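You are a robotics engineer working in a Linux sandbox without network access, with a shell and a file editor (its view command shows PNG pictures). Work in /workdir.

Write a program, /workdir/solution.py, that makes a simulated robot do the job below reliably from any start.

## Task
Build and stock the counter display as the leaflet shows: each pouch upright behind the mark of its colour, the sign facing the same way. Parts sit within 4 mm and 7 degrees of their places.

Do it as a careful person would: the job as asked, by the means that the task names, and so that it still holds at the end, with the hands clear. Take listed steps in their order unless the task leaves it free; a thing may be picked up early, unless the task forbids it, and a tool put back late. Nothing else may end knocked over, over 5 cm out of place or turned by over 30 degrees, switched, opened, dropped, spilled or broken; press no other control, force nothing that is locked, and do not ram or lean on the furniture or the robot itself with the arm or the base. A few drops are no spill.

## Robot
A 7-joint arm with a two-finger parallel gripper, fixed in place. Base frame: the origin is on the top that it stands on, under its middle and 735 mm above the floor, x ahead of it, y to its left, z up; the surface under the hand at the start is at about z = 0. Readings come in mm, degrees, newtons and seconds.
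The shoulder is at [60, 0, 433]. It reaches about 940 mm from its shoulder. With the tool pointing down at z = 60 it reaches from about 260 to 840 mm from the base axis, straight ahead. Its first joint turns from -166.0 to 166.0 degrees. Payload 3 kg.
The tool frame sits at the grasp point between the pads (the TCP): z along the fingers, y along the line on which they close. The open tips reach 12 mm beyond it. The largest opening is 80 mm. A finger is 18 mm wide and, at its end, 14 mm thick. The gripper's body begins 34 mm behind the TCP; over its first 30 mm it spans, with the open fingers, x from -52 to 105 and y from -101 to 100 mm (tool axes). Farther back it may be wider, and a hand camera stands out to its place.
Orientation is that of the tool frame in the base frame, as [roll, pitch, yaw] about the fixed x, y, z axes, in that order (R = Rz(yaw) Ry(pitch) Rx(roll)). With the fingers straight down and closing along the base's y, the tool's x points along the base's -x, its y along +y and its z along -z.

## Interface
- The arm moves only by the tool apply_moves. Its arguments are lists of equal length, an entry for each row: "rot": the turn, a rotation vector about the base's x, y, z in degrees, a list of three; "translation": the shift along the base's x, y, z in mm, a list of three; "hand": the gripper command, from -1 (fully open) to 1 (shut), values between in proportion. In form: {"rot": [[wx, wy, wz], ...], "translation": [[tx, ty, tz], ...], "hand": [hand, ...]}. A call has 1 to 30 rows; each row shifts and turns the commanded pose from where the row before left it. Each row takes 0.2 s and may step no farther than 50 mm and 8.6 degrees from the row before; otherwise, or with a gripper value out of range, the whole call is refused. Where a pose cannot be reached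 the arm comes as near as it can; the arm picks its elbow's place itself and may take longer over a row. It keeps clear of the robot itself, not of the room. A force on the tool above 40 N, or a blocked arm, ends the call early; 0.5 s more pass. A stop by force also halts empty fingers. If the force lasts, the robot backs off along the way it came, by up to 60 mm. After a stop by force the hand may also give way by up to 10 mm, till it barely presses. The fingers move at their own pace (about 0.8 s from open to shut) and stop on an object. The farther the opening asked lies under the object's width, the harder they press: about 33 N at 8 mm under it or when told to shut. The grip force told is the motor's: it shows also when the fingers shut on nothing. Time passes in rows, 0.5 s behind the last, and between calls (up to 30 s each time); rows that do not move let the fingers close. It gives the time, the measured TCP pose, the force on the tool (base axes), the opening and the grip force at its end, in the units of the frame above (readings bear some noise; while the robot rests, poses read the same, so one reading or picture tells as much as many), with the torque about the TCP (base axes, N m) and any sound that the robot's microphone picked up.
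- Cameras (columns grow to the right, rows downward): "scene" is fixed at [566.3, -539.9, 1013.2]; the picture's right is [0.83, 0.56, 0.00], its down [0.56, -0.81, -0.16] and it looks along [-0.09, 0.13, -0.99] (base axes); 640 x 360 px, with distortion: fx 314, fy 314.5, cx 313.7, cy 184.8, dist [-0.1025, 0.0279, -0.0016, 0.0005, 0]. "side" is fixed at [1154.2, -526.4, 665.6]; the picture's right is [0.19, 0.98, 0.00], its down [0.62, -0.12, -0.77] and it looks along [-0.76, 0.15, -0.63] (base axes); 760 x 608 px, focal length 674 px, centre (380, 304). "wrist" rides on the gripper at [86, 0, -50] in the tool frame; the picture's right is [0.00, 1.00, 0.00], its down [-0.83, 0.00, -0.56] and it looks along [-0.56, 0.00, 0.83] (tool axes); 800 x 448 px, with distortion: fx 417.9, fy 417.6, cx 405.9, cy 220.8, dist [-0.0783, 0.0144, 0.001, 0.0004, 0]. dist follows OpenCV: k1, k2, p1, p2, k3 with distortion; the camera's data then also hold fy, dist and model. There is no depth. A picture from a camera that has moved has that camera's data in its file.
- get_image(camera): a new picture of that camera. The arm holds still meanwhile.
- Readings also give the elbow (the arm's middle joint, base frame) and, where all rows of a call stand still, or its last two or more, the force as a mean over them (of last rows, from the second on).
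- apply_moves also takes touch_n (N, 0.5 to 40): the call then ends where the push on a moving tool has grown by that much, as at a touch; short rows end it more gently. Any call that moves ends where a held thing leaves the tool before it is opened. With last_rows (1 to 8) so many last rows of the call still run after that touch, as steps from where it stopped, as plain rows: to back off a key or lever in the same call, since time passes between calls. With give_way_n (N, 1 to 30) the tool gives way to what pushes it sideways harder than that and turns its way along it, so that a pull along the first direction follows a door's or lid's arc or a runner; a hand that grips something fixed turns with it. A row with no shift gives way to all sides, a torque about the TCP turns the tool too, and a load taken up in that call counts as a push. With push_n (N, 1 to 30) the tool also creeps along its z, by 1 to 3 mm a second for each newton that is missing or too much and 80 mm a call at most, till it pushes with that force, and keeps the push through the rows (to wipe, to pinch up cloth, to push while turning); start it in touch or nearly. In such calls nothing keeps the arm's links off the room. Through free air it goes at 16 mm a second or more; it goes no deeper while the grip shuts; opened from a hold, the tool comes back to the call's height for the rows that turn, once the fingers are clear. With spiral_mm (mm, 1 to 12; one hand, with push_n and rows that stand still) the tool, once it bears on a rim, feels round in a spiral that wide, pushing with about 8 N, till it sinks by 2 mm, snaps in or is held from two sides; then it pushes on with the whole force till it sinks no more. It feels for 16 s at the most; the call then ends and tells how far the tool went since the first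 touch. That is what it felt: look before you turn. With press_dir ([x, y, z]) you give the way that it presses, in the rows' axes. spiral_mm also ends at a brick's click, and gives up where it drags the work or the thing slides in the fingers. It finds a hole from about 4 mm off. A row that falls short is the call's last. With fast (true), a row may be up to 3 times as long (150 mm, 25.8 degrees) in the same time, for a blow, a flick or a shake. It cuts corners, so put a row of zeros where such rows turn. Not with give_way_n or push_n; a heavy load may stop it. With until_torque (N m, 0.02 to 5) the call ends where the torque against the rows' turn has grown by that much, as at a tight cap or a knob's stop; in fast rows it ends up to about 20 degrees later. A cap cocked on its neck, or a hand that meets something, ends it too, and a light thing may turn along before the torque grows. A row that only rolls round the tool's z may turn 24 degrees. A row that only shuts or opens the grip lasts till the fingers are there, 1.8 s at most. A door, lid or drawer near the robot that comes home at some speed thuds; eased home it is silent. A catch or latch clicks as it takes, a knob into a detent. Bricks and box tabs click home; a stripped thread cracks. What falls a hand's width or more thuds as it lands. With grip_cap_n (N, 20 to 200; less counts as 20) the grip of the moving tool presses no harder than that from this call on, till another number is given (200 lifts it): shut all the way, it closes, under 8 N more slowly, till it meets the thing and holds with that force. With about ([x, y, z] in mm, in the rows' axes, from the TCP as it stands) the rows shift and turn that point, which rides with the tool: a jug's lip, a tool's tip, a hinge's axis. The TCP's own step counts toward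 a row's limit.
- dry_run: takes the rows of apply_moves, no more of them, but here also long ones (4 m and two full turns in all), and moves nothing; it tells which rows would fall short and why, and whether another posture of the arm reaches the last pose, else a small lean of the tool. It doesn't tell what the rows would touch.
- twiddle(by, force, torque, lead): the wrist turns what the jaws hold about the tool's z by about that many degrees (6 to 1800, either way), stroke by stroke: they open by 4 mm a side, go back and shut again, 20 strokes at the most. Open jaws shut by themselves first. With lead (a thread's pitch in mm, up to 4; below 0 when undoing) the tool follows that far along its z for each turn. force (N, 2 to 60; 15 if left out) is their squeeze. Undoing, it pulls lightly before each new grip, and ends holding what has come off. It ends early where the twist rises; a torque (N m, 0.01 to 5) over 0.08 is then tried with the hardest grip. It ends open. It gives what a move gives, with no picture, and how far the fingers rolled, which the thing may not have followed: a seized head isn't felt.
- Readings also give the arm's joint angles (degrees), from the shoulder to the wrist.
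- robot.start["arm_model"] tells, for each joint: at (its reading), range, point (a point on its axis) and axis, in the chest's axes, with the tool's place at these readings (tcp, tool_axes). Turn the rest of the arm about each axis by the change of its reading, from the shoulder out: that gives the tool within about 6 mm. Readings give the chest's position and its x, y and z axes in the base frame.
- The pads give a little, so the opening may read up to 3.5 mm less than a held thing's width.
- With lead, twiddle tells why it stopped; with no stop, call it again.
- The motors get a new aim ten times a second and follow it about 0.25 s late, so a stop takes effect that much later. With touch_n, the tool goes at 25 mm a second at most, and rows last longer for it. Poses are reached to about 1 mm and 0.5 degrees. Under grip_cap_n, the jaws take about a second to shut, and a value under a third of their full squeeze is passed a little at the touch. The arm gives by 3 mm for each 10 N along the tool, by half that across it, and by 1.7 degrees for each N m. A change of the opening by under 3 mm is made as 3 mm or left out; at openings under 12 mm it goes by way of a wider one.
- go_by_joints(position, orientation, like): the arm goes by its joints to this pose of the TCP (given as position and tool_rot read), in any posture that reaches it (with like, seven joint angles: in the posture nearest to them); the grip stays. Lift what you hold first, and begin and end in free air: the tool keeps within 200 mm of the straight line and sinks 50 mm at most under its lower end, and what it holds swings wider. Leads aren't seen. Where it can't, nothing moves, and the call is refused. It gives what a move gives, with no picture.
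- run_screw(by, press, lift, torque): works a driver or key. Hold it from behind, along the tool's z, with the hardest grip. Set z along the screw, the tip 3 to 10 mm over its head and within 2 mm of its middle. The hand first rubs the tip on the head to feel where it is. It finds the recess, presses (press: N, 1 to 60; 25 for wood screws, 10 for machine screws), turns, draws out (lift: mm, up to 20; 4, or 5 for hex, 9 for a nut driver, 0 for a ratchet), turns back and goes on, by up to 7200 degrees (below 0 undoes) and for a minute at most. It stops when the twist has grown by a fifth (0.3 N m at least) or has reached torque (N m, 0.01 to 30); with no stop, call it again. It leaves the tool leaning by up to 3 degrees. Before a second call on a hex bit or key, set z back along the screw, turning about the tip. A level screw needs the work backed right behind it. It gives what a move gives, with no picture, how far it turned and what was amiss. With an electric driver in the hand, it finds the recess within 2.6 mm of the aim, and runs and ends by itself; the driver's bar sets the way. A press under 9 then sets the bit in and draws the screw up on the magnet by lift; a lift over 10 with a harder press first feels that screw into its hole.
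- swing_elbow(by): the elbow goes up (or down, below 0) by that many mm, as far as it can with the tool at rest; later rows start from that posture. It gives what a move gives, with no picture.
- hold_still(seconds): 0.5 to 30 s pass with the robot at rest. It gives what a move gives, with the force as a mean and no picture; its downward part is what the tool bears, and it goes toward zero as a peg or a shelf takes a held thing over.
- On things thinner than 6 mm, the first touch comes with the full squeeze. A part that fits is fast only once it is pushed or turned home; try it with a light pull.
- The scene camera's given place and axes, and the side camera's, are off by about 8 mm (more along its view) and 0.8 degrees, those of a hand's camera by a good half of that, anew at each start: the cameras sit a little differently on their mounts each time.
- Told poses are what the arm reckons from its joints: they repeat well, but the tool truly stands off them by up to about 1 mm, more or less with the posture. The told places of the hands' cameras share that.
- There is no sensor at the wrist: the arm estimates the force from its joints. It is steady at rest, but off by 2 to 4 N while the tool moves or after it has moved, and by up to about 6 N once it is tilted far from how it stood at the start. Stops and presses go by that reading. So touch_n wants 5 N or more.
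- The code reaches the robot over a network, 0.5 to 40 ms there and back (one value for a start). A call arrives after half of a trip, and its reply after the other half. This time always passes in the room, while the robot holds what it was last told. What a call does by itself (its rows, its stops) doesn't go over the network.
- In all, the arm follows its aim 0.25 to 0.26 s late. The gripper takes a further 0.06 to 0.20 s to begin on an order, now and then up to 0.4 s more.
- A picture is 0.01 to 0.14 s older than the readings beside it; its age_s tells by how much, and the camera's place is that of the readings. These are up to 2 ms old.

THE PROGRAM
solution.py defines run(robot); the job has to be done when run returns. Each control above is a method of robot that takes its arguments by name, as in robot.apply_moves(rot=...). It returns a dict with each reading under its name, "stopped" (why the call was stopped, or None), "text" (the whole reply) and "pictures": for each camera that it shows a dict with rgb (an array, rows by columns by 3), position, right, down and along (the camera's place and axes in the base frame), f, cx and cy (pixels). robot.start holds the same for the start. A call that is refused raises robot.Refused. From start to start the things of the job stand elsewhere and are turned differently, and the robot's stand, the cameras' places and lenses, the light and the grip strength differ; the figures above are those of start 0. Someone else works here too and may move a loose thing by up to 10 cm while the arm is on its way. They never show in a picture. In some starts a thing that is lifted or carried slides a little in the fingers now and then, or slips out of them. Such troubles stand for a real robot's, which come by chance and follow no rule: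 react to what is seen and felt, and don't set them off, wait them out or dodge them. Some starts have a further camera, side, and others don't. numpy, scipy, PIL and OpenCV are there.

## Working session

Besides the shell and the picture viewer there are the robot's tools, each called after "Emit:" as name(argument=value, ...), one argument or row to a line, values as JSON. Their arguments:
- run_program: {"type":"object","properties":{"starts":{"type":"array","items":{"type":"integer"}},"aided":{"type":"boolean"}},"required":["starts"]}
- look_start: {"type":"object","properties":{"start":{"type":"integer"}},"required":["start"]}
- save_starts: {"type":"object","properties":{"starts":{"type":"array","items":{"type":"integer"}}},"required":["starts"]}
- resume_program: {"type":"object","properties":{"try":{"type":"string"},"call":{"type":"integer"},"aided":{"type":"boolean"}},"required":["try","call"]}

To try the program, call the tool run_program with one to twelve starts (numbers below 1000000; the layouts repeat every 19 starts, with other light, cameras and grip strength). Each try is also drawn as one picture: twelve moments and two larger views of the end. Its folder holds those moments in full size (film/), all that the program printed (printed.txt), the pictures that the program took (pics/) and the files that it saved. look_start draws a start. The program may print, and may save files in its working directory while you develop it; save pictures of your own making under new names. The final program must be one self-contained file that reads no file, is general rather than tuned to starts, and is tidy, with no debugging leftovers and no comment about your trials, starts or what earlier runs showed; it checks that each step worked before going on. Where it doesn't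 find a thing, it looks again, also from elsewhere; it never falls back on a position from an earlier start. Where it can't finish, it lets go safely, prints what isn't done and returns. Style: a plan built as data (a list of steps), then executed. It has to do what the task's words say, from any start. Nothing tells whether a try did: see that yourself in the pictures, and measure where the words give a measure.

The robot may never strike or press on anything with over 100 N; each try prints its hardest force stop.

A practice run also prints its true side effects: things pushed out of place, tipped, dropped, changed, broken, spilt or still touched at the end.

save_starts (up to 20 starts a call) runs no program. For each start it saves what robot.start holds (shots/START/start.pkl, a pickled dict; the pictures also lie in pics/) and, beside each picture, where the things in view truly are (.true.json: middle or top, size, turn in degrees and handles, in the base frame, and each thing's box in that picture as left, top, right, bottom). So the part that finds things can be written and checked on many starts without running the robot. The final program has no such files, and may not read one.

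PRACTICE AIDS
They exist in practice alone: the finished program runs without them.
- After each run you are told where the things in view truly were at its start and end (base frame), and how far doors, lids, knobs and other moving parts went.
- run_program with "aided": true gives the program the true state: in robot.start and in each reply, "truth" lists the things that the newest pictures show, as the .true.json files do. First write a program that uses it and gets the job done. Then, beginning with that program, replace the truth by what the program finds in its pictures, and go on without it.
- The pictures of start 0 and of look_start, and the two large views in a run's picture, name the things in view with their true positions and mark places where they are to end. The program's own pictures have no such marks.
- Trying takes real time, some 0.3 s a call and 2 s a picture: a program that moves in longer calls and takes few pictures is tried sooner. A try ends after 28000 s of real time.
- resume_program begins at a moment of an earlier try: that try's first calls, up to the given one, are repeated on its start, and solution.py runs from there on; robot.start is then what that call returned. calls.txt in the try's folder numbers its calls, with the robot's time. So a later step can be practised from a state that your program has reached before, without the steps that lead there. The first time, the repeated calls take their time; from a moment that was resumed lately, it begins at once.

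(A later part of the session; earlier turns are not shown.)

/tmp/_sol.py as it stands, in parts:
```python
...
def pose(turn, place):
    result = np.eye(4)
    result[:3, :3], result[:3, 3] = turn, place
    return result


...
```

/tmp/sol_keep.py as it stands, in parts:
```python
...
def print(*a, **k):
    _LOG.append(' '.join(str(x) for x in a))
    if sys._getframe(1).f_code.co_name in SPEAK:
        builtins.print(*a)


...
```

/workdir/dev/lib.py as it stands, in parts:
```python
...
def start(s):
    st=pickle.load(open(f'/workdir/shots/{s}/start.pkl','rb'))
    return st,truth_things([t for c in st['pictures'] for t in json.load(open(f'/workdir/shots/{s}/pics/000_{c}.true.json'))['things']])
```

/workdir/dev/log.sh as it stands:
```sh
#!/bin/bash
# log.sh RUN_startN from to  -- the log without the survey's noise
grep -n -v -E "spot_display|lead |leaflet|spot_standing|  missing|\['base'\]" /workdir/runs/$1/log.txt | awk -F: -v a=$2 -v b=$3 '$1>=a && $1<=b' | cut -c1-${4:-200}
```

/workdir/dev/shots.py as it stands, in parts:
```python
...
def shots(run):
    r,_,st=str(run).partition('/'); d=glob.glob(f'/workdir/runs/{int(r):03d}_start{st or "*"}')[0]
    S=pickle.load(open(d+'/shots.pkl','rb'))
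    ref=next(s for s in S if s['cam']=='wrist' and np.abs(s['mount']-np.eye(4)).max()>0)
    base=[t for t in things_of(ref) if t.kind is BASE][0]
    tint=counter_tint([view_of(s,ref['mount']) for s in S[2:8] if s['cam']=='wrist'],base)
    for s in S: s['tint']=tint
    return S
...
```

```bash
cd /workdir; n=$(grep -n -m1 "left the tool" runs/027_start8/log.txt | cut -d: -f1); dev/log.sh 027_start8 $((n-8)) 2999 210 | grep -v -E "fit (judge|fit) |survey|review|spot_fallen|select|inspect|pouch|find_leaf" | head -100
```

```text
336:    grasp [ 0.  0. 50.] z [ 0.  0. -1.] x [-1.  0. -0.] lean 0 cost 0.1 at [ 159.84 -315.61    7.27] seat [  0.  40. 142.] width 5.5 cpu 1.9
337:[673] t=1042.9 take sign
340:    held yellow sign board v131 off [-1.22 -0.25  0.1 ] tilt 0 o=5.5
341:    fit measure_grip ['sign'] v[131] d=[-0.   -1.8  -0.46 -0.06  0.21 -0.15] s=1.00 n=36 ends=0.00
342:[695] t=1076.5 seat sign
343:  [696] apply_moves t=1078.3 p=[167.5, -340.1, 194.3] F=[0.4, 1.4, -1.1] o=0.0 j=[-68, 0, -5, 164, 1, 16, -72] stop=stopped in row 6: the held thing left the tool; the commande []
344:Setback: a move was stopped: stopped in row 6: the held thing left the tool; the commanded pose is now the measured one
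346:EVENT     moved v132 call 701 yellow sign board [165.0, -364.0, 21.0] yaw -4.0 tilt 90 from [159.0, -314.0, 40.0] yaw -1.0
377:    grasp [ 0.  0. 34.] z [-0.41 -0.91  0.  ] x [-0.91  0.41  0.  ] lean 0.0 cost 5.5 at [ 168.24 -331.7    21.44] seat False width 68.0 cpu 1.5
378:[737] t=1163.0 take sign
380:    held yellow sign board v146 off [-0.8  -0.6  -0.04] tilt 90 o=67.3
381:    fit measure_grip ['sign'] v[146] d=[ 0.27 -1.32 -0.33 -0.01 -0.23  0.09] s=1.00 n=44 ends=0.00
382:[762] t=1207.6 set_down sign
383:    held yellow sign board v147 off [-1.66 -0.61 -0.79] tilt 90 o=67.3
384:    fit measure_grip ['sign'] v[147] d=[ 0.34 -1.59 -0.42 -0.02 -0.21  0.13] s=1.00 n=44 ends=0.00
385:    held yellow sign board v148 off [-1.07 -0.43 -1.64] tilt 90 o=67.3
386:    fit measure_grip ['sign'] v[148] d=[ 0.53 -1.76 -0.68  0.14  0.15 -0.19] s=1.00 n=46 ends=0.00
387:  [771] apply_moves t=1232.5 p=[-84.7, -272.8, 111.3] F=[0.9, -1.9, 0.3] o=67.3 j=[-121, 40, -8, 125, 23, 82, -178] stop=stopped in row 9: the force on the tool changed by as much a []
388:[772] t=1233.3 release
389:    set down at [ -84.55 -274.74  111.08] tilt 90.1 cpu 9.1
391:    grasp [ 0.    0.   51.14] z [-0.14  0.   -0.99] x [ 0.99 -0.   -0.14] lean 0 cost 4.5 at [-101.49 -245.26  111.14] seat [  0.  40. 142.] width 5.5 cpu 7.4
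392:[774] t=1235.9 take sign
393:EVENT     moved v149 call 780 yellow sign board [-84.0, -272.0, 110.0] yaw -141.0 tilt 90 from [159.0, -314.0, 40.0] yaw -1.0
396:    held yellow sign board v153 off [ 0.    0.47 -2.01] tilt 90 o=5.5
397:    fit measure_grip ['sign'] v[153] d=[-0.09 -0.05 -0.37 -0.01  0.11 -0.12] s=0.89 n=36 ends=0.00
398:[802] t=1277.9 seat sign
399:  [807] go_by_joints t=1285.9 p=[283.5, -325.0, 290.3] F=[1.5, -0.4, -0.1] o=0.0 j=[-114, 4, 65, 137, -19, 70, -154] stop=the held thing left the tool; the commanded pose is now the  []
400:Setback: a swing was stopped: the held thing left the tool; the commanded pose is now the measured one
402:EVENT     moved v154 call 812 yellow sign board [241.0, -272.0, 19.0] yaw -93.0 tilt 73 from [159.0, -314.0, 40.0] yaw -1.0
437:    grasp [ 6.    0.   94.92] z [-0.26  0.   -0.97] x [ 0.97 -0.   -0.26] lean 0 cost 4.3 at [ 495.5  -291.01   64.44] seat [59.1  8.3 66. ] width 1.1 cpu 0.6
466:[887] t=1425.1 release
471:    grasp [67.38  5.24 34.54] z [-0.52 -0.84 -0.17] x [ 0.85 -0.53  0.  ] lean 0.0 cost 8.8 at [ 273.5  -275.48    9.09] seat False width 68.0 cpu 14.4
472:[899] t=1439.6 take sign
474:  [920] apply_moves t=1489.4 p=[240.0, -345.0, 31.5] F=[1.4, 0.0, -0.7] o=80.0 j=[-61, 41, -4, 128, 19, 42, -162] stop=stopped in row 6: the force on the tool changed by as much a []
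475:Setback: the fingers met something at the sign
504:    grasp [104.   9.  34.] z [ 0. -1.  0.] x [-1.  0.  0.] lean 0.0 cost 8.7 at [ 273.8  -275.26    9.55] seat False width 68.0 cpu 12.6
505:[954] t=1557.3 take sign
507:  [973] apply_moves t=1605.3 p=[242.4, -377.2, 35.4] F=[1.0, 1.4, 0.1] o=80.0 j=[-56, 38, -8, 136, -35, 17, 65] stop=stopped in row 6: the force on the tool changed by as much a []
508:Setback: the fingers met something at the sign
526:    grasp [104.   9.  34.] z [ 0. -1.  0.] x [1. 0. 0.] lean 0.0 cost 8.6 at [ 273.74 -275.27    9.6 ] seat False width 68.0 cpu 13.1
527:[998] t=1643.1 draw_clear
528:  [1002] apply_moves t=1685.8 p=[223.0, -303.1, 36.6] F=[0.8, 1.2, 0.5] o=0.0 j=[-62, 37, 1, 155, 1, -12, -123] stop=stopped in row 16: the force on the tool changed by as much  []
530:EVENT     moved v196 call 1009 yellow sign board [214.0, -342.0, 21.0] yaw -111.0 tilt 90 from [165.0, -364.0, 21.0] yaw -4.0
547:    grasp [ 0.  0. 34.] z [-0.28 -0.96  0.  ] x [ 0.96 -0.28  0.  ] lean 0.0 cost 5.4 at [ 246.15 -355.71   21.68] seat False width 68.0 cpu 1.4
548:[1029] t=1726.8 take sign
550:    held yellow sign board v205 off [-0.91 -1.2   0.13] tilt 90 o=67.3
551:    fit measure_grip ['sign'] v[205] d=[ 0.49 -0.92  0.83  0.08  0.1  -0.04] s=1.00 n=41 ends=0.67
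552:[1053] t=1787.8 set_down sign
553:    held yellow sign board v206 off [-1.12 -0.17  1.15] tilt 90 o=67.3
554:    fit measure_grip ['sign'] v[206] d=[ 0.34 -1.22  0.89  0.09  0.07 -0.01] s=0.91 n=47 ends=0.33
555:EVENT     held yellow sign board v207 off [-4.38 -1.66  0.75] tilt 90 o=67.3
556:    fit measure_grip ['sign'] v[207] d=[ 0.42  1.1   0.81 -0.16  0.03 -0.2 ] s=1.00 n=44 ends=0.00
557:  [1062] apply_moves t=1821.5 p=[-85.7, -304.8, 113.8] F=[0.5, -1.5, 0.5] o=67.3 j=[-114, 49, -3, 109, 4, 96, 0] stop=stopped in row 7: the force on the tool changed by as much a []
558:  [1063] apply_moves t=1822.7 p=[-86.1, -304.9, 113.8] F=[0.9, -1.4, 0.6] o=67.3 j=[-114, 49, -3, 109, 4, 96, 0] stop=stopped in row 3: the force on the tool changed by as much a []
559:[1064] t=1823.4 release
560:    set down at [ -84.7  -304.68  113.97] tilt 90.1 cpu 17.8
562:    grasp [16.    0.   51.92] z [-0.26  0.   -0.97] x [ 0.97 -0.   -0.26] lean 0 cost 5.5 at [-114.1  -287.6   114.03] seat [  0.  40. 142.] width 5.5 cpu 5.2
563:[1066] t=1826.0 take sign
564:EVENT     moved v208 call 1072 yellow sign board [-85.0, -303.0, 110.0] yaw 17.0 tilt 90 from [-84.0, -272.0, 110.0] yaw -141.0
567:EVENT     held yellow sign board v212 off [-9.3   0.49  0.79] tilt 90 o=5.5
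568:    fit measure_grip ['sign'] v[212] d=[-1.31 -1.31 -1.2   0.    0.41 -0.01] s=0.68 n=34 ends=0.17
569:    fit measure_grip ['sign'] v[212] d=[-0.7  -0.76 -3.13 -0.15 -0.48 -0.2 ] s=0.63 n=30 ends=0.20
570:    fit measure_grip ['sign'] v[212] d=[-2.4  -0.76 -2.76  0.   -0.54 -0.28] s=0.73 n=33 ends=0.14
571:[1093] t=1867.3 seat sign
572:EVENT     held yellow sign board v213 off [-8.39 -2.04 -0.33] tilt 0 o=5.5
573:    fit measure_grip ['sign'] v[213] d=[-0.05  1.39 -1.05  0.04  0.06 -0.1 ] s=0.62 n=32 ends=0.00
574:    fit measure_grip ['sign'] v[213] d=[-0.21  1.45 -1.43  0.14 -0.26 -0.2 ] s=0.72 n=32 ends=0.17
575:    fit measure_grip ['sign'] v[213] d=[-1.76  1.5  -1.14  0.03 -0.36 -0.19] s=0.65 n=34 ends=0.14
577:EVENT     held yellow sign board v214 off [-10.08   1.35  -0.03] tilt 0 o=5.5
578:    fit measure_grip ['sign'] v[214] d=[-0.22  1.42 -0.86  0.05  0.31 -0.01] s=0.66 n=32 ends=0.00
579:    fit measure_grip ['sign'] v[214] d=[ 1.64  1.44 -1.49  0.09  0.25 -0.03] s=0.66 n=32 ends=0.20
580:    fit measure_grip ['sign'] v[214] d=[-0.06  1.35 -1.8   0.11 -0.45  0.05] s=0.75 n=28 ends=0.00
588:  [1105] apply_moves t=1885.0 p=[452.8, -253.3, 211.1] F=[0.1, 1.4, -0.3] o=5.5 j=[-72, 19, 40, 133, -28, 48, -191] stop=stopped in row 15: the force on the tool changed by as much  []
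589:EVENT     held yellow sign board v215 off [-10.08   1.59  -0.28] tilt 0 o=5.5
590:    fit measure_grip ['sign'] v[215] d=[-1.32  1.34 -0.65  0.04  0.22 -0.23] s=0.65 n=34 ends=0.14
591:    fit measure_grip ['sign'] v[215] d=[-2.22  1.26 -0.93  0.12 -0.21 -0.19] s=0.76 n=34 ends=0.29
592:    fit measure_grip ['sign'] v[215] d=[ 3.2   0.75 -0.96  0.22  1.36  0.41] s=0.69 n=29 ends=0.33
600:  [1111] apply_moves t=1890.6 p=[453.7, -252.7, 211.4] F=[-0.5, 0.6, -0.4] o=5.5 j=[-71, 19, 40, 133, -28, 48, -190] stop=stopped in row 6: the force on the tool changed by as much a []
601:EVENT     held yellow sign board v216 off [-8.53  1.12 -0.4 ] tilt 0 o=5.5
602:    fit measure_grip ['sign'] v[216] d=[-0.14  1.12 -1.09  0.02  0.03 -0.13] s=0.75 n=32 ends=0.50
610:  [1118] apply_moves t=1896.7 p=[454.8, -252.9, 211.4] F=[0.6, 0.9, 0.0] o=5.5 j=[-71, 20, 40, 133, -28, 49, -190] stop=stopped in row 6: the force on the tool changed by as much a []
611:EVENT     held yellow sign board v217 off [-10.02   0.79  -0.5 ] tilt 0 o=5.5
612:    fit measure_grip ['sign'] v[217] d=[-0.71  1.27 -0.74  0.06  0.45 -0.3 ] s=0.69 n=32 ends=0.00
613:    fit measure_grip ['sign'] v[217] d=[-2.11  1.08 -1.28  0.38 -0.36 -0.27] s=0.69 n=32 ends=0.14
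614:    fit measure_grip ['sign'] v[217] d=[-1.53  1.25 -0.38  0.13  0.61 -0.32] s=0.68 n=34 ends=0.29
622:  [1125] apply_moves t=1903.0 p=[450.8, -253.9, 211.2] F=[0.0, 1.2, 0.3] o=5.5 j=[-71, 19, 40, 134, -27, 48, -191] stop=stopped in row 6: the force on the tool changed by as much a []
623:EVENT     held yellow sign board v218 off [-9.31  1.37 -0.03] tilt 0 o=5.5
624:    fit measure_grip ['sign'] v[218] d=[-1.53  0.89 -0.51  0.08  0.69  0.25] s=0.59 n=34 ends=0.29
625:    fit measure_grip ['sign'] v[218] d=[-1.32  1.17 -1.63  0.5  -0.42 -0.32] s=0.71 n=34 ends=0.14
626:    fit measure_grip ['sign'] v[218] d=[-5.32  1.14 -0.39  0.28 -0.25 -0.18] s=0.61 n=36 ends=0.10
634:  [1131] apply_moves t=1908.6 p=[456.0, -254.2, 211.3] F=[0.2, 1.8, 0.1] o=5.5 j=[-71, 20, 39, 133, -28, 49, -190] stop=stopped in row 6: the force on the tool changed by as much a []
635:EVENT     held yellow sign board v219 off [-8.63  0.41 -0.5 ] tilt 0 o=5.5
636:    fit measure_grip ['sign'] v[219] d=[-1.8   0.93 -0.43  0.09  0.74  0.14] s=0.59 n=32 ends=0.43
637:    fit measure_grip ['sign'] v[219] d=[-0.06  0.94 -0.94  0.11  0.72  0.12] s=0.68 n=28 ends=0.00
638:    fit measure_grip ['sign'] v[219] d=[-0.06  0.94 -0.92  0.11  0.74  0.12] s=0.68 n=28 ends=0.00
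646:  [1138] apply_moves t=1915.0 p=[451.8, -252.2, 211.4] F=[0.9, 1.3, -0.2] o=5.5 j=[-71, 19, 40, 133, -27, 49, -191] stop=stopped in row 7: the force on the tool changed by as much a []
647:EVENT     held yellow sign board v220 off [-7.73  0.   -0.62] tilt 0 o=5.5
648:    fit measure_grip ['sign'] v[220] d=[-0.45  1.38 -1.16  0.11  0.23 -0.22] s=0.68 n=34 ends=0.14
649:    fit measure_grip ['sign'] v[220] d=[-2.38  1.42 -0.71 -0.02  0.19 -0.17] s=0.74 n=34 ends=0.25
650:    fit measure_grip ['sign'] v[220] d=[-1.82  1.47 -0.94 -0.25  0.11 -0.1 ] s=0.71 n=34 ends=0.25
```

```bash
cd /workdir; python3 - <<'E'
import glob,re,os,numpy as np
for d in sorted(glob.glob('runs/0*')):
    r=int(d[5:8])
    if r not in (12,13,14,15,16,20,27) or not os.path.exists(d+'/log.txt'): continue
    L=open(d+'/log.txt').read().split('\n'); ev=[]; cur=None; t=0; n=0
    for l in L:
        m=re.match(r'\[\d+\] t=([\d.]+) (\w+) ?(.*)',l)
        if m:
            t=float(m[1])
            if m[2]=='take': cur=m[3]; last=None; n+=1
        m=re.search(r'held .* v\d+ off \[(.*?)\]',l)
        if m and cur:
            o=np.array(m[1].split(),float)
            if last is not None and np.linalg.norm(o-last)>3.3: ev.append(f'{n}:{cur} slide {np.linalg.norm(o-last):.0f}')
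            last=o
        if 'Setback' in l and ('left the' in l): ev.append(f'{n}:{cur} OUT t={t:.0f}')
    if ev or r>15: print(d[5:],n,'|',', '.join(ev)[:330])
E
```

```text
014_start7 3 | 3: OUT t=313
014_start8 6 | 4: OUT t=408
015_start8 2 | 1: OUT t=143
016_start0 13 | 
016_start1 16 | 
016_start11 14 | 
016_start15 13 | 
016_start16 13 | 
016_start17 14 | 13: OUT t=1146
016_start18 12 | 8: OUT t=973
016_start2 13 | 
016_start3 13 | 
016_start4 13 | 
016_start5 13 | 
016_start6 13 | 
020_start17 14 | 2:right side OUT t=264, 9:back left pouch slide 5
020_start18 13 | 6:back rail slide 4, 9:back right pouch slide 4
020_start7 22 | 7:back middle pouch slide 7, 7:back middle pouch slide 8, 12:front left pouch slide 4, 14:sign OUT t=1541, 15:front right pouch slide 5
020_start8 13 | 4:front rail slide 4
027_start15 15 | 1:left side slide 4, 2:right side slide 3
027_start17 14 | 11:front left pouch slide 4
027_start18 14 | 7:back middle pouch slide 6
027_start26 14 | 11:front middle pouch slide 5
027_start7 23 | 4:front rail OUT t=454, 13:back rail slide 4, 13:back rail OUT t=1992, 15:back rail slide 9, 21:front left pouch slide 5
027_start8 20 | 4:front rail slide 4, 13:sign OUT t=1076, 15:sign OUT t=1278, 19:sign slide 4, 20:sign slide 4, 20:sign OUT t=1995
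```

```bash
cd /workdir; python3 - <<'E'
import sys; sys.path.insert(0,'/workdir/dev')
from shots import *
st,T=start(8); print([(t.kind.name,t.pose[:2,3]) for t in T if t.kind is POUCH])
for run in ('027/8','020/8'):
    S=shots(run); last=None
    for i,s in enumerate(S):
        for t in s['truth'] or []:
            if t['name']=='lime pouch' and t['centre'][0]>750 and t['centre']!=last and t['centre'][2]<55: last=t['centre']; print(run,i,s['call'],last,t['yaw'])
E
grep -h "EVENT     moved" runs/01[2-6]*/log.txt runs/02[07]*/log.txt | grep -E "tilt 0" | grep -E "base|tray|leaflet|, (6|24|37|40|52|90)\.0\] yaw" | cut -c1-150 | head -30
```

```text
[('pouch', array([ 625., -334.])), ('pouch', array([ 705., -337.])), ('pouch', array([ 785., -339.])), ('pouch', array([ 628., -254.])), ('pouch', array([ 708., -257.])), ('pouch', array([ 800., -259.]))]
027/8 0 2 [800.0, -259.0, 52.0] -1.0
020/8 0 2 [800.0, -259.0, 52.0] -1.0
EVENT     moved v47 call 239 display parts tray [155.0, -348.0, 13.0] yaw -4.0 tilt 0 from [155.0, -351.0, 13.0] yaw -4.0
EVENT     moved v54 call 279 yellow sign board [154.0, -353.0, 40.0] yaw -4.0 tilt 0 from [154.0, -356.0, 40.0] yaw -4.0
EVENT     moved v66 call 331 lime pouch [431.0, -428.0, 110.0] yaw -101.0 tilt 0 from [702.0, -373.0, 52.0] yaw 6.0
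EVENT     moved v77 call 383 cheese pouch [445.0, -368.0, 110.0] yaw -102.0 tilt 0 from [615.0, -302.0, 52.0] yaw 6.0
EVENT     moved v99 call 478 lime pouch [393.0, -327.0, 110.0] yaw -29.0 tilt 0 from [746.0, -393.0, 52.0] yaw -2.0
EVENT     moved v103 call 498 lime pouch [830.0, -318.0, 52.0] yaw -2.0 tilt 0 from [829.0, -315.0, 52.0] yaw -2.0
EVENT     moved v107 call 520 cheese pouch [442.0, -355.0, 110.0] yaw -30.0 tilt 0 from [669.0, -310.0, 52.0] yaw -2.0
EVENT     moved v76 call 381 chilli pouch [634.0, -433.0, 52.0] yaw 0.0 tilt 0 from [635.0, -430.0, 52.0] yaw 1.0
EVENT     moved v76 call 381 lime pouch [714.0, -432.0, 52.0] yaw 0.0 tilt 0 from [715.0, -428.0, 52.0] yaw 1.0
EVENT     moved v76 call 381 cheese pouch [634.0, -353.0, 52.0] yaw 0.0 tilt 0 from [633.0, -350.0, 52.0] yaw 1.0
EVENT     moved v76 call 381 chilli pouch [714.0, -352.0, 52.0] yaw 0.0 tilt 0 from [713.0, -348.0, 52.0] yaw 1.0
EVENT     moved v76 call 381 pouch tray [714.0, -387.0, 13.0] yaw 0.0 tilt 0 from [714.0, -383.0, 13.0] yaw 1.0
EVENT     moved v122 call 554 chilli pouch [421.0, -395.0, 110.0] yaw 70.0 tilt 0 from [634.0, -433.0, 52.0] yaw 0.0
EVENT     moved v50 call 243 pink rail [458.0, -353.0, 48.0] yaw 20.0 tilt 0 from [159.0, -388.0, 24.0] yaw 1.0
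EVENT     moved v77 call 375 lime pouch [733.0, -371.0, 52.0] yaw -2.0 tilt 0 from [734.0, -368.0, 52.0] yaw -1.0
EVENT     moved v77 call 375 chilli pouch [735.0, -291.0, 52.0] yaw -1.0 tilt 0 from [735.0, -288.0, 52.0] yaw -1.0
EVENT     moved v77 call 375 pouch tray [734.0, -326.0, 13.0] yaw -2.0 tilt 0 from [734.0, -323.0, 13.0] yaw -1.0
EVENT     moved v23 call 103 display side [406.0, -378.0, 94.0] yaw 78.0 tilt 0 from [146.0, -218.0, 90.0] yaw 2.0
EVENT     moved v100 call 499 chilli pouch [327.0, -71.0, 52.0] yaw 92.0 tilt 0 from [339.0, -72.0, 52.0] yaw 91.0
EVENT     moved v100 call 499 lime pouch [326.0, 9.0, 52.0] yaw 90.0 tilt 0 from [337.0, 8.0, 52.0] yaw 91.0
EVENT     moved v100 call 499 cheese pouch [326.0, 89.0, 52.0] yaw 89.0 tilt 0 from [336.0, 88.0, 52.0] yaw 91.0
EVENT     moved v100 call 499 pouch tray [280.0, 8.0, 13.0] yaw 90.0 tilt 0 from [292.0, 8.0, 13.0] yaw 91.0
EVENT     moved v129 call 635 chilli pouch [324.0, -71.0, 52.0] yaw 92.0 tilt 0 from [327.0, -71.0, 52.0] yaw 92.0
EVENT     moved v131 call 662 chilli pouch [374.0, 155.0, 52.0] yaw 132.0 tilt 0 from [377.0, 158.0, 52.0] yaw 132.0
EVENT     moved v131 call 662 lime pouch [320.0, 215.0, 52.0] yaw 132.0 tilt 0 from [323.0, 217.0, 52.0] yaw 132.0
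EVENT     moved v131 call 662 cheese pouch [267.0, 274.0, 52.0] yaw 131.0 tilt 0 from [270.0, 277.0, 52.0] yaw 132.0
EVENT     moved v131 call 662 pouch tray [287.0, 185.0, 13.0] yaw 132.0 tilt 0 from [290.0, 187.0, 13.0] yaw 132.0
EVENT     moved v83 call 437 chilli pouch [361.0, -138.0, 52.0] yaw 73.0 tilt 0 from [367.0, -139.0, 52.0] yaw 73.0
EVENT     moved v83 call 437 lime pouch [386.0, -61.0, 52.0] yaw 72.0 tilt 0 from [390.0, -62.0, 52.0] yaw 73.0
EVENT     moved v83 call 437 cheese pouch [410.0, 15.0, 52.0] yaw 72.0 tilt 0 from [413.0, 14.0, 52.0] yaw 73.0
```

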